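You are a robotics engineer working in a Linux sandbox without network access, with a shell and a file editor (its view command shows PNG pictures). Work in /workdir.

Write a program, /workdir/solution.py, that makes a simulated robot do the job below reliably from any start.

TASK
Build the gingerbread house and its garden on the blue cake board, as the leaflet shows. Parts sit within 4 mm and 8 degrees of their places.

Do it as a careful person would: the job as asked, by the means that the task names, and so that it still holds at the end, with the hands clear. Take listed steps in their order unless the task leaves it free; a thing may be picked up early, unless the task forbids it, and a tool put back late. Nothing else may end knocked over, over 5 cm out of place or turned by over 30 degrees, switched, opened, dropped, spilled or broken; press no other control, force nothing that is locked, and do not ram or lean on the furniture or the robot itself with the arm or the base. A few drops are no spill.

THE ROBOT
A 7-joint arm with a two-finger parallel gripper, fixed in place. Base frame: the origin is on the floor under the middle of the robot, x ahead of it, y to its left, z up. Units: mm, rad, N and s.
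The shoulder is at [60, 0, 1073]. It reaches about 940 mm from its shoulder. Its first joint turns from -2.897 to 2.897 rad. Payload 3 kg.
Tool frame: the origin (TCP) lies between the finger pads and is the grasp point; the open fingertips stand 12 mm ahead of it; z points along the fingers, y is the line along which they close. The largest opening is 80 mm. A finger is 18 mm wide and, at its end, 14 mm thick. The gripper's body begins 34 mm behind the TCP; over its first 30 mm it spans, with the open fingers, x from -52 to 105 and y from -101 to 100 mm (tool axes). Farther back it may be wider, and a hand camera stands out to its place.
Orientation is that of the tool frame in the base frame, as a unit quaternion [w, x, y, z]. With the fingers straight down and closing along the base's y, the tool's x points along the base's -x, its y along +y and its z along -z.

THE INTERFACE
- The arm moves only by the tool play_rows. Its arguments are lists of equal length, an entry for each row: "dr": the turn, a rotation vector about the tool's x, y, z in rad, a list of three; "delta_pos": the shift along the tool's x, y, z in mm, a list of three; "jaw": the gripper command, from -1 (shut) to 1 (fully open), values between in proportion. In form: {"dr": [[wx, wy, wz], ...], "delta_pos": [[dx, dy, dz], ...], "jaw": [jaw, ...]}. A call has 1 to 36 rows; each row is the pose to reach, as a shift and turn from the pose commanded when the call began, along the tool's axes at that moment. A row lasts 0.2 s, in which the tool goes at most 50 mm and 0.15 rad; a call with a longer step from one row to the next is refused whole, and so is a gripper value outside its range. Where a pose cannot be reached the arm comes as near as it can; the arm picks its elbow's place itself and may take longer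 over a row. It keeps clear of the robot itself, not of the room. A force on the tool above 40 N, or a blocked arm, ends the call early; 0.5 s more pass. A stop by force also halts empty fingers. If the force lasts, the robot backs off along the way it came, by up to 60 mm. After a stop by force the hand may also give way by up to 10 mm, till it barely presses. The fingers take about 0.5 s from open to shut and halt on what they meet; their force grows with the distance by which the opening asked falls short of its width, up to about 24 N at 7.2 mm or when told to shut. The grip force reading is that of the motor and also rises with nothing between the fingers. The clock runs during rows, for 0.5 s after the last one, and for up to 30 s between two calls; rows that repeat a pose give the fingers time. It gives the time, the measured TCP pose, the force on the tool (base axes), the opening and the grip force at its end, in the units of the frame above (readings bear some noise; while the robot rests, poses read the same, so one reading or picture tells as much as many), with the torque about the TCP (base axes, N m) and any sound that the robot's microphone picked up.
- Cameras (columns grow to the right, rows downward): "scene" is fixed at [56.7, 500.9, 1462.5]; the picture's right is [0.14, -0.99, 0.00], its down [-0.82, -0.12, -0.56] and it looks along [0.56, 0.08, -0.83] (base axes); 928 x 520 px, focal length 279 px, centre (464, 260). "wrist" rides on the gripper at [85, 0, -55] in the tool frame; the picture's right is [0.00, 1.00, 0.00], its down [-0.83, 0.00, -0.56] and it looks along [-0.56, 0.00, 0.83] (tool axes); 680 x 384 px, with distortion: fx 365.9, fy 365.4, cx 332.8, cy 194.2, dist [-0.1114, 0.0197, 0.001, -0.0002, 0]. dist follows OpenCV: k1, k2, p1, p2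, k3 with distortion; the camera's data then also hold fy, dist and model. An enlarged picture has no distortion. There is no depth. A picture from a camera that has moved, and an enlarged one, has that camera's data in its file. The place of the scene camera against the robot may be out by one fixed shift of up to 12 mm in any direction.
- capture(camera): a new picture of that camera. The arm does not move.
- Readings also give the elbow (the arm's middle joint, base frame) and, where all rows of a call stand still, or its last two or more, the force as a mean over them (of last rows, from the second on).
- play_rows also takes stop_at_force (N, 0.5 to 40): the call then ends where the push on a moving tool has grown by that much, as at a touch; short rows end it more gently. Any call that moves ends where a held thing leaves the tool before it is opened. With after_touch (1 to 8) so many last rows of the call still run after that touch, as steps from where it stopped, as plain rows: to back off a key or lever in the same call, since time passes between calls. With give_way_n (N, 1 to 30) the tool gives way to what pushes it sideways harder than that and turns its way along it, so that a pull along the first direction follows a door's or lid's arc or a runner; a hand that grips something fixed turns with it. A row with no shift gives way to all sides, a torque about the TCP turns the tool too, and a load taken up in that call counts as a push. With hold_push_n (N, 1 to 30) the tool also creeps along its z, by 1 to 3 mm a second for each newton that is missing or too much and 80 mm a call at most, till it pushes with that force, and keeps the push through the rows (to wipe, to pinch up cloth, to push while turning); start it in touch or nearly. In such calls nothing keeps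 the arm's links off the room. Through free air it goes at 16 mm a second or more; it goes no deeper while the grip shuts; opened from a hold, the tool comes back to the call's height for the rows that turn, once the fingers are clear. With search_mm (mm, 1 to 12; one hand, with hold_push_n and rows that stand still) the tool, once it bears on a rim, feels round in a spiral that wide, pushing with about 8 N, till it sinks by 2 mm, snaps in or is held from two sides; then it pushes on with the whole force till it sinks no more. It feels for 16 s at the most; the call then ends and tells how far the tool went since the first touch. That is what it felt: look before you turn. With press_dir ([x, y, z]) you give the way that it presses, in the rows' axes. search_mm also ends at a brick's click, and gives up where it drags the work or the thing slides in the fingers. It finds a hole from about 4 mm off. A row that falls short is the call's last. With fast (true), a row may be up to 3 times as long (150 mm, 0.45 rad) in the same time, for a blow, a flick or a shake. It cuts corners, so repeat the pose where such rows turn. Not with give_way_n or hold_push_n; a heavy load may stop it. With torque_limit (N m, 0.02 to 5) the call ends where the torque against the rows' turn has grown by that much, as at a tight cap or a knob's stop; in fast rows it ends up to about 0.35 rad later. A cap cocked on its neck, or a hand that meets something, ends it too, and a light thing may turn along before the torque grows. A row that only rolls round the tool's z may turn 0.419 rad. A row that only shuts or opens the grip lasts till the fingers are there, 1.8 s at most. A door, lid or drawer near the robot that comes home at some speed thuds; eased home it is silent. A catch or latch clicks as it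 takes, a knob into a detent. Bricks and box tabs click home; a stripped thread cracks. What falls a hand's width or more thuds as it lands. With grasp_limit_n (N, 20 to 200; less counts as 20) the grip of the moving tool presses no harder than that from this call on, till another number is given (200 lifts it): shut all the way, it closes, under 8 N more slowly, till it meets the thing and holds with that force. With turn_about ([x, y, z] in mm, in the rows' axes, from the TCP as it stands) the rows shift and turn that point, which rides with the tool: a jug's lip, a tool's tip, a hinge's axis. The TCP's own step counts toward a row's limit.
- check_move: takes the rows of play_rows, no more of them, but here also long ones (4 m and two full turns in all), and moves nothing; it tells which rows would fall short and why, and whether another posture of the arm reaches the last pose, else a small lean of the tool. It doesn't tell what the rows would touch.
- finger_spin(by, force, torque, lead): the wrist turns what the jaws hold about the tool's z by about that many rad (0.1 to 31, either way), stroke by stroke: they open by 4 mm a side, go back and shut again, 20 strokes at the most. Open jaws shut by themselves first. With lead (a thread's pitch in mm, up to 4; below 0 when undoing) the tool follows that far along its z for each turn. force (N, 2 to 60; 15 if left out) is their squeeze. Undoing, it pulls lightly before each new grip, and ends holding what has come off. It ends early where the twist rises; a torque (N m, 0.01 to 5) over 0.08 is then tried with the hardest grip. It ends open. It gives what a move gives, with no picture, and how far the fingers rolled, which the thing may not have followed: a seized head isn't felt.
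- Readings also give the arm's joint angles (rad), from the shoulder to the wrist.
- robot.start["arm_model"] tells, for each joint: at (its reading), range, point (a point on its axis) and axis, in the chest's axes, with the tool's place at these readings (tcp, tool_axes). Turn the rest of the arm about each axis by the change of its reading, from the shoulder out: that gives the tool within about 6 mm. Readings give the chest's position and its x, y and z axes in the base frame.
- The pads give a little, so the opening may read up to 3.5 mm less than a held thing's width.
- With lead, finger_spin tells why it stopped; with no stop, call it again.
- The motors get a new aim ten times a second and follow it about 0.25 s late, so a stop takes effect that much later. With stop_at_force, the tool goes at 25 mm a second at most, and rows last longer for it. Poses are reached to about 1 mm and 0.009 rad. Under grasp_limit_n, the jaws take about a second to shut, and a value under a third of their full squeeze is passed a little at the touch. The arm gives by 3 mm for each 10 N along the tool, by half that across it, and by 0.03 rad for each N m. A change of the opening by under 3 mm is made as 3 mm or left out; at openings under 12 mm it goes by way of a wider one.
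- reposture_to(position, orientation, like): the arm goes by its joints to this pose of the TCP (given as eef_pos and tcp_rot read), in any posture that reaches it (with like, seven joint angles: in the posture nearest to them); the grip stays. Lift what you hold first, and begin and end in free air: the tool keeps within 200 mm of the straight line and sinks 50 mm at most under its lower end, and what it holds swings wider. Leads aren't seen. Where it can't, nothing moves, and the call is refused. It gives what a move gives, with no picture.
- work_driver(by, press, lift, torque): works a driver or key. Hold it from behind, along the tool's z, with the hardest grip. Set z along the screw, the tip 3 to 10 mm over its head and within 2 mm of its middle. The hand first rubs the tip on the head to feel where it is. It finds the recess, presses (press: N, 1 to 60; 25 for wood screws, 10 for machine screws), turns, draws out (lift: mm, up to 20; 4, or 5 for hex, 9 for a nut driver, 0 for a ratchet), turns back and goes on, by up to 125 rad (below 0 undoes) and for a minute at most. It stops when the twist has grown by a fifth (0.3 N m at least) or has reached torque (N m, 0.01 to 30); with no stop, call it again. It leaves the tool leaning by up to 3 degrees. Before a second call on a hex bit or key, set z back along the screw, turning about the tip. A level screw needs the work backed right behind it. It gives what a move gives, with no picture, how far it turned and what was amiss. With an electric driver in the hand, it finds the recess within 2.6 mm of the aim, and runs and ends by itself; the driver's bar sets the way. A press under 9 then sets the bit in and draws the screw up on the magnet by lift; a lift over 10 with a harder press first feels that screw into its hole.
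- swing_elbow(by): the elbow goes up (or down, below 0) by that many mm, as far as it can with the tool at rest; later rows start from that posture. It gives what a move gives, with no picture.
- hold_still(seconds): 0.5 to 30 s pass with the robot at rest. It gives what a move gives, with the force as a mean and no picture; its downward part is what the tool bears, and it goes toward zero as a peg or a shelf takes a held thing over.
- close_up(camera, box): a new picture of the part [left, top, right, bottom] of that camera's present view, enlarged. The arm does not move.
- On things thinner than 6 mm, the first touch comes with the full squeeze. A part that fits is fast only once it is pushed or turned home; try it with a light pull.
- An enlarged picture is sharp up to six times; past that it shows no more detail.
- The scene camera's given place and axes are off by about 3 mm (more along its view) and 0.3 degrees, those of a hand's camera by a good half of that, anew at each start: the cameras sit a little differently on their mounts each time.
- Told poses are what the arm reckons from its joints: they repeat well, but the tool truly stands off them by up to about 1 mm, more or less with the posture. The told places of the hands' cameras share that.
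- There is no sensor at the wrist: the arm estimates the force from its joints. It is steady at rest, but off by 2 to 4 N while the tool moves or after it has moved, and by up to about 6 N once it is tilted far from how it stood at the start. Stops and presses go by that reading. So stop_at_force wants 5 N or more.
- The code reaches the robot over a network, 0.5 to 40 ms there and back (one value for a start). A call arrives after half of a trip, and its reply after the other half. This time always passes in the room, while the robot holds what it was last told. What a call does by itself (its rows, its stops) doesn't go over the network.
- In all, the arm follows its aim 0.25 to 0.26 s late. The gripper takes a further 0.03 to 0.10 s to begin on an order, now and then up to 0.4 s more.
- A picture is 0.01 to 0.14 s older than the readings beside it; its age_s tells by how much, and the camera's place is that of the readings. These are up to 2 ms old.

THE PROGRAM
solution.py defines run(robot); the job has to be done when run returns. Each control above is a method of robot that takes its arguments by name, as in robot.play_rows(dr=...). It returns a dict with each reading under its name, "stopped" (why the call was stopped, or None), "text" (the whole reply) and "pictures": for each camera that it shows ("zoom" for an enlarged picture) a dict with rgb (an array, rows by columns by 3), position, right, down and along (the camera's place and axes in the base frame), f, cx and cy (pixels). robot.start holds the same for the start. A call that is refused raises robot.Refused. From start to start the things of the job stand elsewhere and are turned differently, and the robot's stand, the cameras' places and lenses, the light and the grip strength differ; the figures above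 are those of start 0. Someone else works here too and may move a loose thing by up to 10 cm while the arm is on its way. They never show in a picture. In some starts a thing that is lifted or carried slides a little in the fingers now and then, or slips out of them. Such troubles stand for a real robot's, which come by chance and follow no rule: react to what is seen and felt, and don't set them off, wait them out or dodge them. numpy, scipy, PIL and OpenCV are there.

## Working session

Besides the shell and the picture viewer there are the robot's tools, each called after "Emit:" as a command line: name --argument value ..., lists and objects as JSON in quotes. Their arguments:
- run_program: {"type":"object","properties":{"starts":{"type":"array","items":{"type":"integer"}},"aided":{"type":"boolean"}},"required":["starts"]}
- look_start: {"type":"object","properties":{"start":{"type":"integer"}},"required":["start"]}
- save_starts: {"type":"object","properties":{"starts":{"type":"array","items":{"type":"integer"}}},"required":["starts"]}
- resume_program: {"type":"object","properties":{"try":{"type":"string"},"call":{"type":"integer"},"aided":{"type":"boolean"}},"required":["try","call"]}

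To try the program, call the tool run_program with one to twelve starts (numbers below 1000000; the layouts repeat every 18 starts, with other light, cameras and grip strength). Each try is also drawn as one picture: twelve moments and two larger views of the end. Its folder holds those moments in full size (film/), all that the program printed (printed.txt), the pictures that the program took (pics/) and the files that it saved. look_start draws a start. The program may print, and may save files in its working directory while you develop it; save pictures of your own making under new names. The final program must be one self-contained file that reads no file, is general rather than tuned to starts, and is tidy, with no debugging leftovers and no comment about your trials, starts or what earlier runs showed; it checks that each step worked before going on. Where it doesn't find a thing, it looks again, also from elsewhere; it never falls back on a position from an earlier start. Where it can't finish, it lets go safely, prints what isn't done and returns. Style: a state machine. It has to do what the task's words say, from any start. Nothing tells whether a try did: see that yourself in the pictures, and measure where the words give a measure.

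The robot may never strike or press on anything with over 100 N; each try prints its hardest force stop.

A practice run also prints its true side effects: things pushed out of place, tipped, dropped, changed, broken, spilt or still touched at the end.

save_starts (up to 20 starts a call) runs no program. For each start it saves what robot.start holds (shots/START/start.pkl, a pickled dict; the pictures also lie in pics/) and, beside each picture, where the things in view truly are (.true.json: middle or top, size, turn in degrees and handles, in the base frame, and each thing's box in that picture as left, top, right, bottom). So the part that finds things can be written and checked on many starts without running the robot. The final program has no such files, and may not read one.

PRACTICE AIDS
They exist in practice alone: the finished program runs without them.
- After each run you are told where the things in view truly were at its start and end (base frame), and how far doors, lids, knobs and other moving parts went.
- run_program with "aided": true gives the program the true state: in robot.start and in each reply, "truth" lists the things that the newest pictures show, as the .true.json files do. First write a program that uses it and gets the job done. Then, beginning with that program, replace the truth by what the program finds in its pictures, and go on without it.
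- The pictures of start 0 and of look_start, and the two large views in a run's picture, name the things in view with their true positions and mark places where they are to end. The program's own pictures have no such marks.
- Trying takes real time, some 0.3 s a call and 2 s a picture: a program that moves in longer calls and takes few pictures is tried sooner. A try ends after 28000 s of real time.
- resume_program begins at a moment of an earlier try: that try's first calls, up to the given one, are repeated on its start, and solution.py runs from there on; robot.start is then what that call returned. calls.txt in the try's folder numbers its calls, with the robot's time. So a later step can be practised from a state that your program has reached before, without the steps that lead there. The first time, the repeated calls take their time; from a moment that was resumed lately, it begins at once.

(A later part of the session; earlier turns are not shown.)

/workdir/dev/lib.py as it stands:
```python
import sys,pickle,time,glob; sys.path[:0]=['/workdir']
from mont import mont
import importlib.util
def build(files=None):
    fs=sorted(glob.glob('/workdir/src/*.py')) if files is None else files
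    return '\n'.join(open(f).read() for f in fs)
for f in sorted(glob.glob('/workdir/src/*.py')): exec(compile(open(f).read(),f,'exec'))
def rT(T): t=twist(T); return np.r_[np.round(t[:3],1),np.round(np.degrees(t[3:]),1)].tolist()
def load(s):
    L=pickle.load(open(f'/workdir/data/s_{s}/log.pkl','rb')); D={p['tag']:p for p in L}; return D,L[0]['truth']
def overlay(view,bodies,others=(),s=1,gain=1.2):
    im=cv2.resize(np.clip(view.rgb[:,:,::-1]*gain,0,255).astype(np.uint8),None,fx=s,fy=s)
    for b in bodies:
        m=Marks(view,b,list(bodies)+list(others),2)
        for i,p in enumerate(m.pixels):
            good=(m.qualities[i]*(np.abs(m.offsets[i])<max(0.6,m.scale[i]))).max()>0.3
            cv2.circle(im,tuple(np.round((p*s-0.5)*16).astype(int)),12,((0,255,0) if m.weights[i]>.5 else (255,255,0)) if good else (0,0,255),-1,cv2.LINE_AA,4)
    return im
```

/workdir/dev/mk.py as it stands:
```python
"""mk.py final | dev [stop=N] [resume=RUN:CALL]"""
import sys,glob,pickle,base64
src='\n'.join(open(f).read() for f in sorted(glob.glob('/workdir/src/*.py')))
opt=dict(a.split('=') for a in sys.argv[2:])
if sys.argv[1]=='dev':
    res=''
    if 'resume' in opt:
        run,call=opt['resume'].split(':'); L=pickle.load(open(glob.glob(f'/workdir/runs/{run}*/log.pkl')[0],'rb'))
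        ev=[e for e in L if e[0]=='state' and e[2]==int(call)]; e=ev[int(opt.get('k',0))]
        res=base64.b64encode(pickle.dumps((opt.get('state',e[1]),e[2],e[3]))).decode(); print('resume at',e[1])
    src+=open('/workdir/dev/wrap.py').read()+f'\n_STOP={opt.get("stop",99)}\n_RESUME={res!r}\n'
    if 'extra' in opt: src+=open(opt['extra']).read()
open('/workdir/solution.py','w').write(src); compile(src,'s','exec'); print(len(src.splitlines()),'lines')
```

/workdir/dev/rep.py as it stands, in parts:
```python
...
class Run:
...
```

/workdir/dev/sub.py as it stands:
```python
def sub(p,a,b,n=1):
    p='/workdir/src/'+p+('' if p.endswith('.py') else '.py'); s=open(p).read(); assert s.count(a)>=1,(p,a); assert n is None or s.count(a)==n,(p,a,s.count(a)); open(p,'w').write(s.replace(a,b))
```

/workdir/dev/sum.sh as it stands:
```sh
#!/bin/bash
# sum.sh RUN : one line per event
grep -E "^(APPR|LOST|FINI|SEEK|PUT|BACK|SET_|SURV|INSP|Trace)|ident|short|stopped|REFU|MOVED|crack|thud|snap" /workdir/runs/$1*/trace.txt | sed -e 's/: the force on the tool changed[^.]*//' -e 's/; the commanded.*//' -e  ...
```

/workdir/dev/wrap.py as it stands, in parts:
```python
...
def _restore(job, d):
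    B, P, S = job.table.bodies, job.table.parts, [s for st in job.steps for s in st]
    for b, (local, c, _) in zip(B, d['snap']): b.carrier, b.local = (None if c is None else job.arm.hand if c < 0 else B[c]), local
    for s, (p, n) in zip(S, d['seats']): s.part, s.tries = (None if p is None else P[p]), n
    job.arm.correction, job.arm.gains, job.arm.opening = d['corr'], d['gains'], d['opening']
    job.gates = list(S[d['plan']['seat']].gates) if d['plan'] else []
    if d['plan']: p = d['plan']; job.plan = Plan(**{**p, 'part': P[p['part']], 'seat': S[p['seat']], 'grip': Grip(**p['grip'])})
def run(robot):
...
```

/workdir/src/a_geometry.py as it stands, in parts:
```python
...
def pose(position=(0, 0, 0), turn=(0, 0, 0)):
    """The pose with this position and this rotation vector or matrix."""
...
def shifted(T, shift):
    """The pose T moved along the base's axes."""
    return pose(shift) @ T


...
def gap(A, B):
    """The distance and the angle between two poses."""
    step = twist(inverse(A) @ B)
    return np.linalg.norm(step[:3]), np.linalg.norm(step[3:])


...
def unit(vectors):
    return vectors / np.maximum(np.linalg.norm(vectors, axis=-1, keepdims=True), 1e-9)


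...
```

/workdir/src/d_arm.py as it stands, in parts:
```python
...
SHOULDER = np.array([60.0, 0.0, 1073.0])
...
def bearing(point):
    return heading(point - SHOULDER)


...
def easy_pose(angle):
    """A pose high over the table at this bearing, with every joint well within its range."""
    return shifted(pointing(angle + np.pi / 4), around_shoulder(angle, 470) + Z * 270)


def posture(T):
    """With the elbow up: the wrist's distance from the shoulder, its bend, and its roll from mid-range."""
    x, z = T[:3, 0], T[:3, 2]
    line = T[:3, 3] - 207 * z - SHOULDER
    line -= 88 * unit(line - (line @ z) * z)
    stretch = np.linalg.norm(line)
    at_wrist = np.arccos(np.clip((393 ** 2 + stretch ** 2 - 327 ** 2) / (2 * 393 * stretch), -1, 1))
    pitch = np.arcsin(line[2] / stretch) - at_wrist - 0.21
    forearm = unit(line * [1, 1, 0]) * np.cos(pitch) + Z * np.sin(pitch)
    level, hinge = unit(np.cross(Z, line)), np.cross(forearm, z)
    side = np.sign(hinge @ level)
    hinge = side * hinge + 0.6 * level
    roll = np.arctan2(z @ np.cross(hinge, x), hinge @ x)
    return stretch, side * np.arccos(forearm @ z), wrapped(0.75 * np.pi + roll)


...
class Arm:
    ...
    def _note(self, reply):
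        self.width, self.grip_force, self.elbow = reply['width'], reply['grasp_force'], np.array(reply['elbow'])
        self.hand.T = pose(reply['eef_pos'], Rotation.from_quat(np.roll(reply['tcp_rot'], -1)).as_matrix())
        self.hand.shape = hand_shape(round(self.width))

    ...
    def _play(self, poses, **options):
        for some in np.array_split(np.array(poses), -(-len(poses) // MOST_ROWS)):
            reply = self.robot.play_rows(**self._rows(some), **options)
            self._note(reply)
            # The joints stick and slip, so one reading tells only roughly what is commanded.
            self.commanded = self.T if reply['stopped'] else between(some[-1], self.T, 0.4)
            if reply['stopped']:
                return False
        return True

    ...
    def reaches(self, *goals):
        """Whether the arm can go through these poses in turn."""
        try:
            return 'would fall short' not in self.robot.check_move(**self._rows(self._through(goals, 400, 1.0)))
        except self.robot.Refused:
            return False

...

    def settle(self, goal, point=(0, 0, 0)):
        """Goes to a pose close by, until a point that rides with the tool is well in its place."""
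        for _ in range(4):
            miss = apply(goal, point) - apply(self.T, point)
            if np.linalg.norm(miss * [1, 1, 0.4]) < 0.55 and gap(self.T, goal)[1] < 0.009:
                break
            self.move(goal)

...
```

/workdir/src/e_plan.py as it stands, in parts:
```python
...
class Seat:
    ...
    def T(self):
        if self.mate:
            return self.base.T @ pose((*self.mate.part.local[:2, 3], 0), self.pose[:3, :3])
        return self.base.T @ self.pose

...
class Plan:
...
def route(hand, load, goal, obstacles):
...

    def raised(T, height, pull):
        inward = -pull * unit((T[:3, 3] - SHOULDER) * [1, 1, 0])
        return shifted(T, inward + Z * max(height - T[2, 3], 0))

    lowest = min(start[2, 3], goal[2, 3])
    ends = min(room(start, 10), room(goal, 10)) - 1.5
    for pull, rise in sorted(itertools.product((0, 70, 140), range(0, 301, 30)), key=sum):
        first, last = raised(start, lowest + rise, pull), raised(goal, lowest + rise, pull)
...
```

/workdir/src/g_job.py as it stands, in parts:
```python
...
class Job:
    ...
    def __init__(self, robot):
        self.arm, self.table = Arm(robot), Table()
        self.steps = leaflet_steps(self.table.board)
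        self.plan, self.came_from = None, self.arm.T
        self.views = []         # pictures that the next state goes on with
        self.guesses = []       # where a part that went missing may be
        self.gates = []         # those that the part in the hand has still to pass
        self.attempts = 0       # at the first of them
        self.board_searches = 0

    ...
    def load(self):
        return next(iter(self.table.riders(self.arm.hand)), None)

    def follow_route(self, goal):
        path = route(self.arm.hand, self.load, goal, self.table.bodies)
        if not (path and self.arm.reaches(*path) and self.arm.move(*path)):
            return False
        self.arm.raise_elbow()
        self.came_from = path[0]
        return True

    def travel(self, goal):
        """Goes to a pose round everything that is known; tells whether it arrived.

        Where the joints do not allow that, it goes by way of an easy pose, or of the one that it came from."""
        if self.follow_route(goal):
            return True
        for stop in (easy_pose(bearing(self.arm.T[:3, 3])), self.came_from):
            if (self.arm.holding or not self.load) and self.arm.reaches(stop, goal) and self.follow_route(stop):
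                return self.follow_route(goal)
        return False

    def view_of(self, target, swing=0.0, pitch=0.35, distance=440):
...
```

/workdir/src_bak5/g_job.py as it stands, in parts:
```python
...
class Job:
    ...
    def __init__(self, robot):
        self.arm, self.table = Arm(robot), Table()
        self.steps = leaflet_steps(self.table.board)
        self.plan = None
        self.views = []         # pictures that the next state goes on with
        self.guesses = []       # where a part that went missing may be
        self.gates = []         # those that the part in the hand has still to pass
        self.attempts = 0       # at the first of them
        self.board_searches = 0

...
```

```bash
cd /workdir; for s in 10 12 3 7; do echo == $s; dev/sum.sh 034_start$s 300 | grep -v "^SURV\|^FINI" | sed 's/ gumdrop//; s/\[0[.,][0-9.,]*,\([0-9.]*\)\] /.. /'; done
```

```text
== 10
AP @27 yellow [-0.8 -0.8 20.8|8.6 -20.9 44.4] open 34/34 try 1
held yellow [43,44] as 0.67 best 0.74 MOVED [-0.1 0.3 -0.5|0 1.5 0] 
held yellow [46,47] as 0.62 best 0.71 MOVED [-0.2 0.1 0.7|0 1.3 0] 
ident yellow [56,57,61,62] [0.85] [1.0 1.5 2.4|11.6 -4.9 1.2] 
SEEK @62 
ident yellow [65,68,72] .. [0.9 1.6 2.8|11.9 -5.0 1.9] 
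ident yellow [76,80] .. [1.3 1.6 2.7|12.7 -5.5 2.5] 
AP @81 orange [1.1 0 20.8|0 22.0 0] open 34/34 try 1
ident orange [114,115,118,119] [0.79] [-1.3 0.1 0.2|1.1 2.2 2.5] 
AP @120 purple [-1.1 0 20.8|0 -22.0 0] open 34/34 try 1
ident purple [150,151,154,155] [0.74] [2.5 -0.5 2.6|-1.1 -14.1 0.6] 
SEEK @155 
ident purple [158,161,165] .. [1.8 0.7 1.8|4.6 -10.5 -0.4] 
ident purple [169,173] .. [2.3 -0.5 3.1|-1.4 -13.8 0.1] 
AP @174 yellow [-0.8 -0.8 20.8|8.6 -20.9 44.4] open 34/34 try 2
ident yellow [208,209,213,214] [0.88] [0.2 0.7 0.5|3.2 -0.4 1.0] 
AP @215 purple [1.1 0 20.8|0 22.0 0] open 34/34 try 2
ident purple [247,248,251,252] [0.76] [0.4 0.1 -0.2|1.8 -0.5 -2.4] 
== 12
AP @24 orange [-1.0 -0.4 20.8|30.1 6.0 -154.9] open 34/34 try 1
held orange [41,42] as 0.62 best 0.69 MOVED [0 -0.1 0.7|0 -0.9 0] 
ident orange [54,55,58,59] [0.8] [0.5 -0.8 0.1|-4.3 0.9 3.0] 
AP @60 purple [-0.4 1.0 20.8|-21.6 14.4 110.9] open 34/34 try 1
held purple [79,80] as 0.64 best 0.76 MOVED [0 -0.2 1.0|0 -1.2 0] 
ident purple [93,94,97,98] [0.89] [-1.0 0.4 -0.1|-1.7 2.5 -1.3] 
AP @99 yellow [-0.8 0.8 20.8|-25.8 10.7 133.0] open 34/34 try 1
held yellow [124,125] as 0.53 best 0.61 MOVED [-1.7 -0.5 0.8|0 -0.7 0] 
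ident yellow [130,131,134,135] [0.89] [-0.7 -0.4 0.1|-2.3 1.5 0] 
== 3
AP @26 orange [-1.1 0 20.8|-34.3 0 176.7] open 34/34 try 1
held orange [44,45] as 0.54 best 0.68 MOVED [1.5 0 -2.0|0 -1.0 0] 
ident orange [59,60,63,64] [0.82] [0.3 0.1 0.1|0.6 1.1 1.1] 
AP @65 purple [-1.0 0.4 20.8|-30.1 6.0 154.9] open 34/34 try 1
ident purple [94,95,98,99] [0.79] [-2.1 0.6 2.9|4.6 14.3 -4.0] 
SEEK @99 
ident purple [102,105,109] .. [-0.3 0.2 -2.5|-0.1 3.3 -71.9] 
ident purple [113,117] .. [-0.6 -0.5 1.5|-3.2 6.2 -74.9] 
AP @118 yellow [-0.4 1.0 20.8|-21.6 14.4 110.9] open 34/34 try 1
ident yellow [149,150,153,154] [0.87] [-1.0 1.2 1.8|5.8 9.3 -2.7] 
SEEK @154 
ident yellow [157,160,164] .. [-1.2 1.3 2.4|14.5 -10.8 176.4] 
ident yellow [168,172] .. [-0.8 1.5 1.4|12.8 -11.1 175.7] 
AP @173 yellow [0.8 -0.8 20.8|8.6 20.9 -44.4] open 34/34 try 2
ident yellow [205,206,209,210] [0.86] [0.4 0.5 0.2|0.2 -0.9 -3.0] 
AP @211 purple [-0.4 -1.0 20.8|21.6 14.4 -110.9] open 34/34 try 2
ident purple [241,242,245,246] [0.82] [0.1 -0.8 0|-2.2 -0.4 1.2] 
== 7
AP @24 orange [-0.8 0.8 20.8|-25.8 10.7 133.0] open 34/34 try 1
held orange [48,49] as 0.56 best 0.63 MOVED [1.6 0.1 -0.5|0 -0.5 0] 
ident orange [59,60,63,64] [0.78] [0.1 -0.6 -0.2|0.7 0.8 1.9] 
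AP @65 yellow [-0.8 0.8 20.8|-25.8 10.7 133.0] open 34/34 try 1
ident yellow [96,97,100,101] [0.91] [-0.9 0.2 0.4|-0.6 1.5 1.8] 
AP @102 purple [-0.4 -1.0 20.8|21.6 14.4 -110.9] open 34/34 try 1
ident purple [136,137,140,141] [0.85] [-0.2 -1.1 -0.1|-1.4 -0.6 -0.5] 
```

```bash
cd /workdir; n=$(grep -n "short" runs/031_start11/trace.txt | head -1 | cut -d: -f1); grep -n "short" runs/031_start11/trace.txt | cut -d: -f1 | tr '\n' ' '; echo; sed -n "$((n-4)),$((n+8))p" runs/031_start11/trace.txt | cut -c1-220; grep -n "^SEEK" -A12 runs/031_start11/trace.txt | cut -c1-200; cd dev; python3 - <<'EOF'
from rep import *
r=Run('031_start11')
m=pickle.load(open('/workdir/shots/0/start.pkl','rb'))['arm_model'] if os.path.exists('/workdir/shots/0/start.pkl') else None
print(m)
for i,e in r.C.items():
    if e[2]=='check_move' and 'would fall short' in e[4]: print(i,e[4]['text'][:600]); break
EOF
```

```text
633 634 635 636 637 638 639 640 641 642 643 644 645 646 647 648 649 650 651 652 653 654 655 656 657 658 659 660 661 662 664 665 666 667 668 669 671 672 673 674 675 676 679 680 681 682 683 684 689 690 691 692 693 694 
RELEASE @527 t861 real1257 orange gumdrop off [0.2 0.8 4.4|0.3 -0.1 -0.1]
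   #528 play n3 d[0.0, 0.0, 0.0] f[-0.1, 1.1, 0.6] w33.6 g0 
   #529 play n7 d[-10.3, -0.1, -25.3] f[0.6, 0.6, -0.6] w33.6 g0 
CHECK @529 t865 real1261 orange gumdrop off [0.0 -0.0 0.0|0.0 0.0 0.0]
   short row 2, 3 (row 2: joint 5, 6 at its end (1 is at the shoulder); short by 61.0 mm and 0.349 rad; another posture of the arm reaches the last pose)
   short row 1, 2, 3, 4 (row 1: joint 5, 6 at its end (1 is at the shoulder); short by 36.0 mm and 0.122 rad; another posture of the arm reaches the last pose)
   short row 1, 2, 3 (row 1: joint 6, 7 at its end (1 is at the shoulder); short by 87.0 mm and 0.209 rad; another posture of the arm reaches the last pose)
   short row 2, 3 (row 2: joint 5, 6 at its end (1 is at the shoulder); short by 106.0 mm and 0.367 rad; another posture of the arm reaches the last pose)
   short row 1, 2, 3, 4 (row 1: joint 5, 6 at its end (1 is at the shoulder); short by 36.0 mm and 0.122 rad; another posture of the arm reaches the last pose)
   short row 1, 2, 3 (row 1: joint 6, 7 at its end (1 is at the shoulder); short by 87.0 mm and 0.209 rad; another posture of the arm reaches the last pose)
   short row 2, 3 (row 2: joint 5, 6 at its end (1 is at the shoulder); short by 63.0 mm and 0.227 rad; another posture of the arm reaches the last pose)
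   short row 1, 2, 3 (row 1: joint 5, 6 at its end (1 is at the shoulder); short by 36.0 mm and 0.122 rad; another posture of the arm reaches the last pose)
   short row 1, 2, 3 (row 1: joint 6, 7 at its end (1 is at the shoulder); short by 87.0 mm and 0.209 rad; another posture of the arm reaches the last pose)
243:SEEK @202 t330 real475 
244-   #204 play n15 d[-8.7, 20.9, -214.5] f[-0.1, 1.4, 1.5] w40.3 g0 
245-   #207 play n18 d[-43.4, -70.6, -4.3] f[-0.6, 0.0, -0.3] w40.3 g0 
246-   #210 play n16 d[-66.1, 33.8, -6.4] f[-0.2, -0.4, 0.7] w40.3 g0 
247-   #211 play n15 d[4.0, 66.4, 0.1] f[-0.4, -0.8, 0.2] w40.3 g0 
248-  fit tray [205, 208, 212] 0.57 [-1.8 4.8 0.5|0.0 -0.0 -0.1]
249-  ident roof [205, 208, 212] True [0.51, 0.52, 0.51, 0.89, 0.92, 0.92, 0.49, 0.92, 0.92, 0.49, 0.92, 0.92, 0.31, 0.43, 0.93, 0.23, 0.43, 0.93, 0.33, 0.7, 0.93] at[801.2 298.5 744.9|0.0 -0.2 -46.5]
250-EXAMINE @212 t346 real503 
251-   #214 play n9 d[-16.5, -20.9, 81.1] f[-0.3, -0.7, 0.1] w40.3 g0 
252-   #218 play n26 d[-85.5, -67.9, 4.3] f[-1.5, 0.3, -0.3] w40.3 g0 
253-  ident roof [216, 220] True [0.94, 0.94, 0.94, 0.93, 0.94, 0.94, 0.94, 0.94, 0.94, 0.25, 0.29, 0.29, 0.16, 0.36, 0.41, 0.14, 0.38, 0.49, 0.13, 0.16, 0.18] at[801.2 298.5 744.7|0.1 -0.2 -46.5]  er
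254-CHOOSE @220 t367 real533 
255-APPROACH @221 t367 real538 roof grip [6.8 0.0 23.1|-46.6 0.0 173.9] open 42/42 drop 0.0 try 1
--
663:SEEK @559 t865 real1267 
664-   short row 2, 3 (row 2: joint 5, 6 at its end (1 is at the shoulder); short by 144.0 mm and 0.349 rad; another posture of the arm reaches the last pose)
665-   short row 1, 2, 3 (row 1: joint 5, 6 at its end (1 is at the shoulder); short by 36.0 mm and 0.122 rad; another posture of the arm reaches the last pose)
666-   short row 1, 2, 3 (row 1: joint 6, 7 at its end (1 is at the shoulder); short by 87.0 mm and 0.209 rad; another posture of the arm reaches the last pose)
667-   short row 2, 3 (row 2: joint 5, 6 at its end (1 is at the shoulder); short by 74.0 mm and 0.105 rad; another posture of the arm reaches the last pose)
668-   short row 1, 2, 3 (row 1: joint 5, 6 at its end (1 is at the shoulder); short by 36.0 mm and 0.122 rad; another posture of the arm reaches the last pose)
669-   short row 1, 2, 3 (row 1: joint 6, 7 at its end (1 is at the shoulder); short by 87.0 mm and 0.209 rad; another posture of the arm reaches the last pose)
670-   #567 play n13 d[117.0, 13.6, -181.3] f[-0.4, 0.0, 0.5] w33.6 g0 
671-   short row 2, 3, 4 (row 2: joint 5, 6 at its end (1 is at the shoulder); short by 33.0 mm and 0.244 rad; another posture of the arm reaches the last pose)
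672-   short row 1, 2, 3 (row 1: joint 5, 6 at its end (1 is at the shoulder); short by 20.0 mm and 0.157 rad; another posture of the arm reaches the last pose)
673-   short row 2, 3 (row 2: joint 5, 6 at its end (1 is at the shoulder); short by 44.0 mm and 0.244 rad; another posture of the arm reaches the last pose)
674-   short row 2, 3, 4 (row 2: joint 5, 6 at its end (1 is at the shoulder); short by 5.0 mm and 0.035 rad; another posture of the arm reaches the last pose)
675-   short row 1, 2, 3 (row 1: joint 5, 6 at its end (1 is at the shoulder); short by 20.0 mm and 0.157 rad; another posture of the arm reaches the last pose)
{'at': [1.34547, -0.49253, 0.47543, 2.56075, 0.25464, 1.04161, 1.63904], 'range': [[-2.86234, 2.86234], [-1.72788, 1.72788], [-2.86234, 2.86234], [0.10472, 3.03687], [-2.86234, 2.86234], [-0.57596, 3.12414], [-3.64774, 2.07694]], 'point': [[60.0, 0.0, 0.0], [60.0, 0.0, 0.0], [26.6, -145.6, 278.4], [4.2, -74.2, 313.1], [-42.4, 295.1, 187.7], [-42.4, 295.1, 187.7], [-48.6, 382.7, 80.6]], 'axis': [[0.0, 0.0, 1.0], [-0.9747, 0.2235, 0.0], [-0.1057, -0.4609, 0.8811], [-0.9567, -0.1944, -0.2164], [-0.0604, 0.8604, -0.506], [-0.9976, -0.0695, 0.0008], [-0.0007, -0.0014, -1.0]], 'slides': [False, False, False, False, False, False, False], 'tcp': [-48.7, 382.5, -19.4], 'tool_axes': [[-1.0, -0.0014, 0.0007], [-0.0014, 1.0, -0.0014], [-0.0007, -0.0014, -1.0]]}
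530 would fall short: row 2, 3 (row 2: joint 5, 6 at its end (1 is at the shoulder); short by 61.0 mm and 0.349 rad; another posture of the arm reaches the last pose)
```

```bash
cd /workdir/dev; python3 - <<'EOF'
from rep import *
r=Run('031_start11')
for i,e in r.C.items():
    if 490<i<625 and e[2] not in('check_move','close_up'):
        rep=e[4]; T=pose(rep['eef_pos'],Rotation.from_quat(np.roll(rep['tcp_rot'],-1)).as_matrix()); k=[k for k in rep if 'joint' in k][0]
        print(i,e[2][:5],len(e[3].get('jaw',[])),np.round(rep[k],2).tolist(),np.round(rep['eef_pos']).tolist(),'elb',np.round(rep['elbow']).tolist(),'post',np.round(posture(T),2).tolist(),'tilt %.0f'%np.degrees(np.arccos(-T[2,2])))
EOF
```

```text
491 play_ 7 [0.77, 0.59, 0.06, 2.19, 1.2, -0.03, -1.24] [501.0, 358.0, 780.0] elb [231.0, 173.0, 1290.0] post [431.87, -0.15, 0.7] tilt 22
494 play_ 3 [0.77, 0.59, 0.06, 2.19, 1.21, -0.03, -1.24] [501.0, 358.0, 780.0] elb [232.0, 173.0, 1290.0] post [431.87, -0.15, 0.7] tilt 22
495 play_ 7 [0.87, 0.51, -0.06, 2.24, 1.1, 0.03, -1.11] [502.0, 358.0, 807.0] elb [209.0, 170.0, 1309.0] post [424.66, -0.1, 0.71] tilt 22
497 play_ 13 [1.31, 0.26, -0.66, 2.29, 0.27, 0.66, -0.73] [485.0, 317.0, 900.0] elb [147.0, 127.0, 1361.0] post [442.76, 0.64, 0.24] tilt 0
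498 swing 0 [1.31, 0.26, -0.66, 2.29, 0.27, 0.66, -0.73] [485.0, 317.0, 900.0] elb [147.0, 127.0, 1361.0] post [442.81, 0.64, 0.25] tilt 0
502 play_ 3 [1.31, 0.26, -0.66, 2.29, 0.27, 0.66, -0.73] [485.0, 317.0, 900.0] elb [147.0, 127.0, 1361.0] post [442.81, 0.64, 0.25] tilt 0
504 play_ 13 [0.55, 0.62, -0.34, 1.88, 0.89, 0.75, -1.93] [674.0, 185.0, 836.0] elb [285.0, 106.0, 1285.0] post [534.69, 0.63, -0.82] tilt 22
505 swing 0 [0.37, 0.59, -0.13, 1.89, 0.74, 0.68, -1.85] [675.0, 186.0, 836.0] elb [292.0, 78.0, 1290.0] post [535.35, 0.63, -0.82] tilt 22
508 play_ 3 [0.34, 0.69, -0.09, 1.86, 0.78, 0.62, -1.9] [675.0, 187.0, 789.0] elb [313.0, 81.0, 1264.0] post [542.56, 0.57, -0.84] tilt 22
511 play_ 8 [0.32, 0.74, -0.07, 1.83, 0.8, 0.59, -1.92] [675.0, 187.0, 765.0] elb [322.0, 82.0, 1250.0] post [547.09, 0.55, -0.85] tilt 22
512 play_ 3 [0.32, 0.74, -0.07, 1.83, 0.8, 0.59, -1.92] [675.0, 187.0, 765.0] elb [322.0, 82.0, 1249.0] post [546.99, 0.55, -0.85] tilt 22
513 play_ 3 [0.32, 0.74, -0.07, 1.83, 0.8, 0.59, -1.92] [675.0, 187.0, 765.0] elb [322.0, 82.0, 1249.0] post [546.99, 0.55, -0.85] tilt 22
514 play_ 6 [0.33, 0.71, -0.08, 1.85, 0.78, 0.61, -1.91] [675.0, 187.0, 781.0] elb [316.0, 80.0, 1259.0] post [543.82, 0.56, -0.85] tilt 22
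515 play_ 5 [0.34, 0.65, -0.09, 1.87, 0.76, 0.64, -1.88] [674.0, 187.0, 806.0] elb [305.0, 78.0, 1274.0] post [539.01, 0.59, -0.83] tilt 22
517 play_ 19 [0.27, 0.75, 0.73, 1.94, 1.92, -0.46, -2.14] [470.0, 391.0, 811.0] elb [296.0, 122.0, 1263.0] post [420.57, -0.1, 0.74] tilt 22
518 swing 0 [0.35, 0.71, 0.62, 1.91, 2.06, -0.42, -2.25] [470.0, 392.0, 811.0] elb [285.0, 133.0, 1268.0] post [420.71, -0.1, 0.74] tilt 22
521 play_ 6 [0.41, 0.73, 0.55, 1.92, 2.01, -0.37, -2.18] [470.0, 392.0, 790.0] elb [283.0, 145.0, 1262.0] post [426.37, -0.14, 0.74] tilt 22
524 play_ 2 [0.42, 0.73, 0.54, 1.92, 2.01, -0.36, -2.17] [470.0, 391.0, 789.0] elb [282.0, 147.0, 1262.0] post [426.53, -0.14, 0.74] tilt 22
525 play_ 7 [0.46, 0.74, 0.5, 1.92, 1.98, -0.34, -2.13] [471.0, 391.0, 780.0] elb [281.0, 153.0, 1258.0] post [429.56, -0.16, 0.74] tilt 22
528 play_ 3 [0.46, 0.74, 0.5, 1.93, 1.98, -0.34, -2.13] [470.0, 391.0, 779.0] elb [280.0, 153.0, 1259.0] post [429.46, -0.16, 0.74] tilt 22
529 play_ 7 [0.37, 0.71, 0.6, 1.92, 2.06, -0.4, -2.23] [470.0, 391.0, 807.0] elb [283.0, 137.0, 1268.0] post [421.65, -0.11, 0.75] tilt 22
567 play_ 13 [-1.09, 0.08, 1.95, 2.46, 2.82, -0.32, -2.77] [342.0, 269.0, 931.0] elb [126.0, 39.0, 1390.0] post [228.59, 0.04, 0.77] tilt 23
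576 play_ 14 [-0.81, 0.63, 1.47, 2.27, 2.47, -0.58, -3.39] [426.0, 220.0, 931.0] elb [252.0, -83.0, 1324.0] post [289.96, 0.4, -0.44] tilt 23
577 swing 0 [-0.79, 0.57, 1.41, 2.25, 2.6, -0.55, -3.52] [426.0, 220.0, 930.0] elb [245.0, -71.0, 1333.0] post [289.72, 0.4, -0.44] tilt 23
586 play_ 22 [1.27, 0.19, -0.02, 2.27, 2.48, -0.57, -1.56] [298.0, 355.0, 931.0] elb [103.0, 134.0, 1368.0] post [289.39, 0.39, 2.0] tilt 23
595 play_ 8 [1.83, 0.34, -0.55, 2.57, 1.5, -0.28, -0.51] [342.0, 352.0, 869.0] elb [57.0, 178.0, 1347.0] post [290.92, -0.41, 1.02] tilt 31
596 swing 0 [1.83, 0.34, -0.55, 2.57, 1.5, -0.28, -0.51] [342.0, 352.0, 869.0] elb [57.0, 178.0, 1347.0] post [290.97, -0.41, 1.02] tilt 31
600 play_ 26 [1.78, 0.37, -1.13, 2.28, 0.56, 0.75, -1.41] [478.0, 324.0, 922.0] elb [102.0, 159.0, 1355.0] post [437.92, 0.65, -0.26] tilt 3
601 swing 0 [1.32, 0.2, -0.67, 2.3, 0.26, 0.67, -1.2] [478.0, 325.0, 922.0] elb [140.0, 109.0, 1370.0] post [438.06, 0.65, -0.26] tilt 3
605 play_ 3 [1.32, 0.2, -0.67, 2.3, 0.26, 0.67, -1.2] [478.0, 325.0, 922.0] elb [140.0, 109.0, 1370.0] post [438.05, 0.65, -0.26] tilt 3
607 play_ 16 [0.71, 0.53, -0.45, 2.1, 1.13, 0.51, -1.67] [642.0, 159.0, 837.0] elb [253.0, 119.0, 1308.0] post [468.43, 0.34, -0.35] tilt 22
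608 swing 0 [0.53, 0.49, -0.26, 2.12, 1.01, 0.43, -1.61] [642.0, 159.0, 837.0] elb [260.0, 93.0, 1314.0] post [468.31, 0.34, -0.35] tilt 22
611 play_ 3 [0.47, 0.61, -0.18, 2.06, 1.12, 0.37, -1.71] [642.0, 159.0, 788.0] elb [287.0, 99.0, 1286.0] post [477.66, 0.29, -0.36] tilt 22
614 play_ 8 [0.44, 0.66, -0.14, 2.03, 1.17, 0.35, -1.76] [642.0, 159.0, 766.0] elb [299.0, 100.0, 1272.0] post [483.1, 0.28, -0.38] tilt 22
615 play_ 3 [0.44, 0.66, -0.14, 2.03, 1.17, 0.35, -1.76] [642.0, 159.0, 766.0] elb [299.0, 100.0, 1272.0] post [483.06, 0.28, -0.38] tilt 22
616 play_ 3 [0.44, 0.66, -0.14, 2.03, 1.17, 0.35, -1.76] [642.0, 159.0, 766.0] elb [299.0, 100.0, 1272.0] post [483.06, 0.28, -0.38] tilt 22
617 play_ 6 [0.46, 0.62, -0.16, 2.05, 1.13, 0.36, -1.72] [642.0, 159.0, 781.0] elb [291.0, 99.0, 1282.0] post [479.44, 0.29, -0.36] tilt 22
618 play_ 5 [0.48, 0.56, -0.19, 2.09, 1.07, 0.39, -1.66] [642.0, 159.0, 806.0] elb [277.0, 96.0, 1297.0] post [473.52, 0.31, -0.35] tilt 22
620 play_ 15 [0.78, 0.52, -0.06, 2.21, 1.07, 0.08, -1.16] [539.0, 331.0, 811.0] elb [225.0, 157.0, 1307.0] post [436.85, -0.11, 0.69] tilt 22
623 play_ 6 [0.72, 0.57, 0.01, 2.17, 1.13, 0.04, -1.24] [539.0, 330.0, 790.0] elb [241.0, 159.0, 1294.0] post [442.34, -0.13, 0.68] tilt 22
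```

```bash
cd /workdir/dev; python3 - <<'EOF'
from sub import sub
sub('g_job',"        self.plan, self.came_from = None, self.arm.T\n","        self.plan = None\n")
sub('g_job',"        self.came_from = path[0]\n","")
sub('g_job','''        Where the joints do not allow that, it goes by way of an easy pose, or of the one that it came from."""
        if self.follow_route(goal):
            return True
        for stop in (easy_pose(bearing(self.arm.T[:3, 3])), self.came_from):
            if (self.arm.holding or not self.load) and self.arm.reaches(stop, goal) and self.follow_route(stop):
                return self.follow_route(goal)
        return False
''','''        Where the joints do not allow that, it goes by way of an easy pose."""
        if self.follow_route(goal):
            return True
        if self.load and not self.arm.holding:
            return False
        stop = easy_pose(bearing(self.arm.T[:3, 3]))
        if not self.arm.reaches(stop):
            return self.unwind(stop) and self.follow_route(goal)
        return self.arm.reaches(stop, goal) and self.follow_route(stop) and self.follow_route(goal)

    def unwind(self, goal):
        """Frees a wrist that has flipped over: up into free air, and from there by the joints."""
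        stops = [raised(self.arm.T, height, pull) for height in (1020, 980, 940) for pull in (0, 80, 160)]
        return any(map(self.follow_route, stops)) and self.arm.reposture(goal)
''')
sub('e_plan','''    def raised(T, height, pull):
        inward = -pull * unit((T[:3, 3] - SHOULDER) * [1, 1, 0])
        return shifted(T, inward + Z * max(height - T[2, 3], 0))

''','')
sub('d_arm','''def posture(T):''','''def raised(T, height, pull):
    """The pose T lifted to at least a height, and pulled toward the robot."""
    inward = -pull * unit((T[:3, 3] - SHOULDER) * [1, 1, 0])
    return shifted(T, inward + Z * max(height - T[2, 3], 0))


def posture(T):''')
sub('d_arm','''    def settle(self''','''    def reposture(self, goal):
        """Goes by the joints to an easy pose, with the elbow up; tells whether the arm arrived."""
        try:
            self._note(self.robot.reposture_to(
                position=goal[:3, 3].tolist(), like=[bearing(goal[:3, 3]), 0, 0, 2.1, 0, 1, -1.5],
                orientation=np.roll(Rotation.from_matrix(goal[:3, :3]).as_quat(), 1).tolist()))
        except self.robot.Refused:
            return False
        self.commanded = self.T
        return gap(self.T, goal)[0] < 10

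    def settle(self''')
s=open('wrap.py').read()
s=s.replace("if d['plan']: p = d['plan'];","if d['plan']: p = d['plan']; p.pop('drop', 0);")
open('wrap.py','w').write(s)
from rep import *
for run in ('031_start11','031_start40'):
  r=Run(run)
  for i,e in list(r.C.items())[-3:]+list(r.C.items())[:8]:
    if e[2]=='play_rows':
        rep=e[4]; k=[k for k in rep if 'joint' in k][0]; print(i,np.round(rep[k],2).tolist(),rep['eef_pos'])
EOF
cd ..; python3 dev/mk.py dev resume=031_start11:529 stop=15
```

```text
793 [0.59, -0.17, 0.04, 2.4, 0.01, 0.91, -0.79] [438.7, 278.6, 1020.1]
2 [0.25, -0.39, 0.0, 2.4, 0.0, 1.13, 0.25] [472.9, 106.6, 1100.0]
4 [0.48, 0.12, 0.24, 1.82, -0.03, 1.45, 0.02] [471.2, 350.8, 1093.7]
7 [0.47, -0.24, 0.22, 2.33, 0.09, 0.65, -0.07] [474.8, 347.6, 1121.9]
693 [1.07, -0.18, -0.27, 2.4, -0.06, 0.9, -0.74] [388.5, 336.2, 1019.8]
2 [1.25, -0.05, 0.02, 2.05, 0.0, 1.14, 1.27] [218.2, 513.3, 1100.4]
4 [1.13, -0.28, -0.27, 2.26, -0.06, 1.4, 0.06] [335.9, 309.0, 1093.5]
7 [1.07, -0.66, -0.22, 2.67, -0.23, 0.72, 0.17] [339.4, 312.3, 1121.6]
resume at check
1985 lines
```

```bash
cd /workdir; sed -i 's/0, 0, 2.1, 0, 1, -1.5\]/-0.2, 0, 2.4, 0, 0.9, -0.8]/' src/d_arm.py; python3 dev/mk.py dev resume=031_start11:529 stop=15; sed -n '527,531p' runs/031_start11/calls.txt | cut -c1-150
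```

```text
resume at check
1985 lines
527 860.8 s close_up
528 862.8 s play_rows
529 864.7 s play_rows
530 864.8 s check_move
531 864.8 s check_move
```

Emit:
resume_program --try "031_start11" --call 529 --aided true

```text
start 11: the program ran to its end; ended at 1064 s after 156 calls; force stops 0; side effects: none; picture: runs/035_start11/film.png
truly, at the start (base frame, mm): cake board middle [540.0, 401.0, 754.0], turned -42.0 degrees; gingerbread gable middle [380.0, 658.0, 802.0], turned -40.0 degrees; gingerbread wall middle [288.0, 667.0, 779.0], turned -40.0 degrees; gingerbread roof middle [801.0, 299.0, 757.0], turned -47.0 degrees; dark tree biscuit middle [201.0, 601.0, 785.0], turned -40.0 degrees; pale tree biscuit middle [236.0, 642.0, 789.0], turned -40.0 degrees; fence wafer middle [167.0, 560.0, 767.0], turned -40.0 degrees; candy stick middle [330.0, 493.0, 778.0], turned -40.0 degrees; gingerbread gable middle [384.0, 725.0, 802.0], turned -40.0 degrees; gingerbread wall middle [374.0, 595.0, 779.0], turned -40.0 degrees; gingerbread roof middle [877.0, 219.0, 757.0], turned -47.0 degrees; dark tree biscuit middle [270.0, 543.0, 785.0], turned -40.0 degrees; pale tree biscuit middle [304.0, 584.0, 789.0], turned -40.0 degrees; fence wafer middle [236.0, 502.0, 767.0], turned -40.0 degrees; candy stick middle [364.0, 533.0, 778.0], turned -40.0 degrees; chocolate door middle [296.0, 452.0, 773.0], turned -40.0 degrees
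truly, at the end (base frame, mm): cake board middle [540.0, 401.0, 754.0], turned -42.0 degrees; gingerbread gable middle [539.0, 399.0, 806.0], turned -42.0 degrees; gingerbread wall middle [529.0, 466.0, 783.0], turned -132.0 degrees; gingerbread roof middle [598.0, 403.0, 843.0], turned -41.0 degrees; dark tree biscuit middle [443.0, 453.0, 789.0], turned 48.0 degrees; pale tree biscuit middle [604.0, 311.0, 793.0], turned 137.0 degrees; fence wafer middle [167.0, 560.0, 767.0], turned -40.0 degrees; candy stick middle [330.0, 493.0, 778.0], turned -40.0 degrees; gingerbread gable middle [595.0, 462.0, 806.0], turned -42.0 degrees; gingerbread wall middle [604.0, 396.0, 783.0], turned -132.0 degrees; gingerbread roof middle [537.0, 461.0, 843.0], turned 139.0 degrees; dark tree biscuit middle [603.0, 311.0, 789.0], turned 48.0 degrees; pale tree biscuit middle [443.0, 453.0, 793.0], turned 138.0 degrees; fence wafer middle [236.0, 503.0, 767.0], turned -40.0 degrees; candy stick middle [364.0, 533.0, 778.0], turned -40.0 degrees; chocolate door middle [526.0, 385.0, 777.0], turned 138.0 degrees
real 212 s, sim 1064 s, calls 685
```

```bash
cd /workdir; grep -v "^   #.* play\|fit board" runs/035_start11/trace.txt | cut -c1-170 | sed 's/ (1 is at the shoulder)//; s/another posture.*//' | head -70; cd dev; python3 - <<'EOF'
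from rep import *
L=pickle.load(open('/workdir/runs/035_start11/log.pkl','rb'))
for e in [e for e in L if e[0]=='call' and e[2] not in('check_move','close_up')][:6]:
        rep=e[4]; k=[k for k in rep if 'joint' in k][0]; print(e[1],e[2],np.round(rep[k],2).tolist(),rep['eef_pos'],rep['time_s'])
EOF
```

```text
CHECK @529 t0 real0 orange gumdrop off [0.0 -0.0 0.0|0.0 0.0 0.0]
   short row 2, 3 (row 2: joint 5, 6 at its end; short by 61.0 mm and 0.349 rad; 
   short row 1, 2 (row 1: joint 5, 6 at its end; short by 36.0 mm and 0.122 rad; 
   short row 2, 3 (row 2: joint 5, 6 at its end; short by 76.0 mm and 0.0 rad; 
   short row 2, 3 (row 2: joint 5, 6 at its end; short by 32.0 mm and 0.017 rad; 
   short row 2, 3 (row 2: joint 5, 6 at its end; short by 9.0 mm and 0.0 rad; 
   short row 2, 3 (row 2: joint 5, 6 at its end; short by 34.0 mm and 0.017 rad; 
   #538 swin n0 d[0] f[1.1, -0.1, 0.6] w33.6 g0 
   #539 repo n0 d[0] f[0.5, 0.6, -0.1] w33.6 g0 
  ident orange gumdrop [542, 543, 546, 547] True [0.81] [0.6 -0.3 2.5|-5.3 -7.5 -3.4] 
SEEK @547 t883 real15 
  ident orange gumdrop [550, 553, 557] True [0.95, 0.96, 0.95, 0.94, 0.95, 0.72, 0.73, 0.6] [1.7 -1.2 2.4|-8.6 -13.1 -4.0] 
EXAMINE @557 t900 real30 
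  ident orange gumdrop [561, 565] True [0.81, 0.74, 0.8, 0.78, 0.78, 0.48, 0.52, 0.43] [1.5 -1.0 2.4|-8.8 -12.6 -3.2] 
CHOOSE @565 t912 real41 
APPROACH @566 t912 real48 yellow gumdrop grip [-1.0 0.4 20.8|-4.3 -21.7 -22.2] open 28/34 try 1
  fit yellow gumdrop [570, 571] 0.98 [-0.8 0.1 -0.5|0.4 1.3 -0.2]
  fit yellow gumdrop [570, 571] 0.97 [0.5 -0.2 0.2|-0.0 0.0 -0.2]
GRASP @571 t923 real52 
  fit yellow gumdrop [573, 574] 0.98 [-1.1 0.3 -0.1|-0.0 0.0 -0.1]
LIFT @578 t930 real57 
CARRY @580 t934 real61 
  held yellow gumdrop [583, 584] as 0.58 best 0.63  
INSERT @584 t937 real66 
  held yellow gumdrop [586, 587] as 0.59 best 0.59  
  held yellow gumdrop [590, 591] as 0.34 best 0.52  
RELEASE @591 t943 real76 yellow gumdrop off [0.2 -0.2 1.5|0.1 -0.3 -0.3]
CHECK @593 t947 real80 yellow gumdrop off [0.0 0.0 0.0|0.0 -0.0 -0.0]
  ident yellow gumdrop [596, 597, 600, 601] True [0.88] [1.1 -0.2 0.2|-0.6 -0.6 0.4] 
CHOOSE @601 t955 real89 
APPROACH @603 t955 real101 orange gumdrop grip [1.3 -1.3 20.4|43.2 -17.9 129.2] open 34/34 try 0
  fit orange gumdrop [607, 608] 0.91 [0.3 -0.2 -0.0|-0.1 0.0 -0.1]
GRASP @608 t971 real108 
  fit orange gumdrop [610, 611] 0.90 [-0.4 0.7 0.1|0.0 0.0 -0.0]
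LIFT @617 t980 real117 
CARRY @619 t984 real121 
   #622 swin n0 d[0] f[0.7, 1.4, -0.8] w17.5 g10 
  held orange gumdrop [623, 624] as 0.57 best 0.64 MOVED [-1.9 0.2 0.8|-0.0 -1.8 0.0] 
INSERT @624 t991 real133 
  held orange gumdrop [626, 627] as 0.56 best 0.58  
  held orange gumdrop [630, 631] as 0.46 best 0.46  
RELEASE @631 t996 real142 orange gumdrop off [0.6 0.1 2.3|-0.2 0.1 0.2]
CHECK @633 t1000 real145 orange gumdrop off [0.0 0.0 0.0|0.0 0.0 0.0]
  ident orange gumdrop [636, 637, 640, 641] True [0.99] [1.0 -2.1 0.0|0.2 -0.3 -2.5] 
CHOOSE @641 t1008 real153 
APPROACH @642 t1008 real157 orange gumdrop grip [1.0 0.4 20.8|-30.1 -6.0 -154.9] open 34/34 try 3
   #647 swin n0 d[0] f[-2.2, 0.9, 0.2] w33.6 g0 
  fit orange gumdrop [648, 649] 0.91 [0.1 0.2 -0.1|-0.1 0.1 -0.4]
  fit orange gumdrop [648, 649] 0.91 [0.5 0.2 -0.2|-0.0 0.0 -0.2]
GRASP @649 t1022 real165 
  fit orange gumdrop [651, 652] 0.81 [0.1 -0.0 -0.0|0.0 -0.0 0.0]
LIFT @660 t1033 real175 
CARRY @662 t1036 real179 
  held orange gumdrop [666, 667] as 0.57 best 0.65 MOVED [-0.2 0.4 0.9|-0.1 0.5 0.0] 
INSERT @667 t1044 real190 
  held orange gumdrop [669, 670] as 0.58 best 0.60  
  held orange gumdrop [673, 674] as 0.40 best 0.53  
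RELEASE @674 t1050 real200 orange gumdrop off [-0.4 -0.3 2.1|0.2 -0.4 -0.2]
CHECK @676 t1054 real204 orange gumdrop off [0.0 -0.0 0.0|-0.0 -0.0 0.0]
   #679 swin n0 d[0] f[0.7, 1.0, 0.1] w33.4 g0 
  ident orange gumdrop [680, 681, 684, 685] True [0.82] [-0.1 -0.5 0.2|-1.2 1.5 -1.4] 
CHOOSE @685 t1064 real212 
537 play_rows [-0.12, 0.28, 1.03, 2.08, 2.68, -0.57, -2.79] [412.6, 335.9, 979.9] 868.0
538 swing_elbow [-0.12, 0.28, 1.03, 2.08, 2.68, -0.57, -2.79] [412.7, 335.9, 979.8] 868.8
539 reposture_to [0.7, -0.17, 0.06, 2.4, 0.02, 0.91, -0.8] [400.2, 324.7, 1020.1] 873.3
541 play_rows [0.71, 0.2, 0.08, 2.31, -0.03, 0.64, 0.42] [429.9, 374.5, 900.3] 877.5
545 play_rows [0.49, 0.27, 0.2, 2.21, -0.08, 0.67, -1.22] [487.7, 351.1, 900.1] 882.6
549 play_rows [0.58, -0.03, 0.18, 2.29, 0.0, 0.98, -0.0] [414.9, 338.4, 996.7] 888.0
```

```bash
cd /workdir; python3 dev/mk.py dev; cat dev/audit.py
```

```text
1985 lines
"""audit.py RUN : the last true pose of each seated part against its seat on the true board"""
import pickle,glob,sys,numpy as np
exec(''.join(open(f).read() for f in sorted(glob.glob('/workdir/src/*.py'))))
for d in sorted(glob.glob(f'/workdir/runs/{sys.argv[1]}*/log.pkl')):
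    L=pickle.load(open(d,'rb')); tab=Table(); steps=leaflet_steps(tab.board); seats=[s for st in steps for s in st]
    for s in seats: s.mate=None
    end=[e for e in L if e[0]=='state'][-1][3]; tab.board.T=end['snap'][1][2]
    truths=[e[10] for e in L if e[0]=='view' and e[10]]
    tb=[t for T in truths for t in T if 'board' in t['name']][-1]
    tab.board.T=pose((*(np.array(tb['centre'][:2])),754),Z*heading(tab.board.T[:3,0]))
    out=[]
    for s in seats:
        c=apply(s.T,KINDS[s.name].shape.centre); key=s.name.split()[-1] if 'gum' in s.name else s.name
        hits=[t for T in truths for t in T if key in t['name'] and np.linalg.norm(c-t['centre'])<15]
        if not hits: out.append(f'{s.name}:UNSEEN'); continue
        t=hits[-1]; off=tab.board.T[:3,:3].T@(t['centre']-c); tilt=t['tilt']-(38 if key=='roof' else 0)
        yaw=0 if KINDS[s.name].symmetry>2 else np.degrees(wrapped(2*(rad(t['yaw'])-heading(s.T[:3,0])))/2)
        if np.linalg.norm(off)>2 or abs(tilt)>2 or abs(yaw)>2: out.append('%s %s tilt %.0f yaw %.0f'%(s.name,off.round(1).tolist(),tilt,yaw))
    print(d.split('/')[3],'; '.join(out) or 'all within 2 mm / 2 deg')
```

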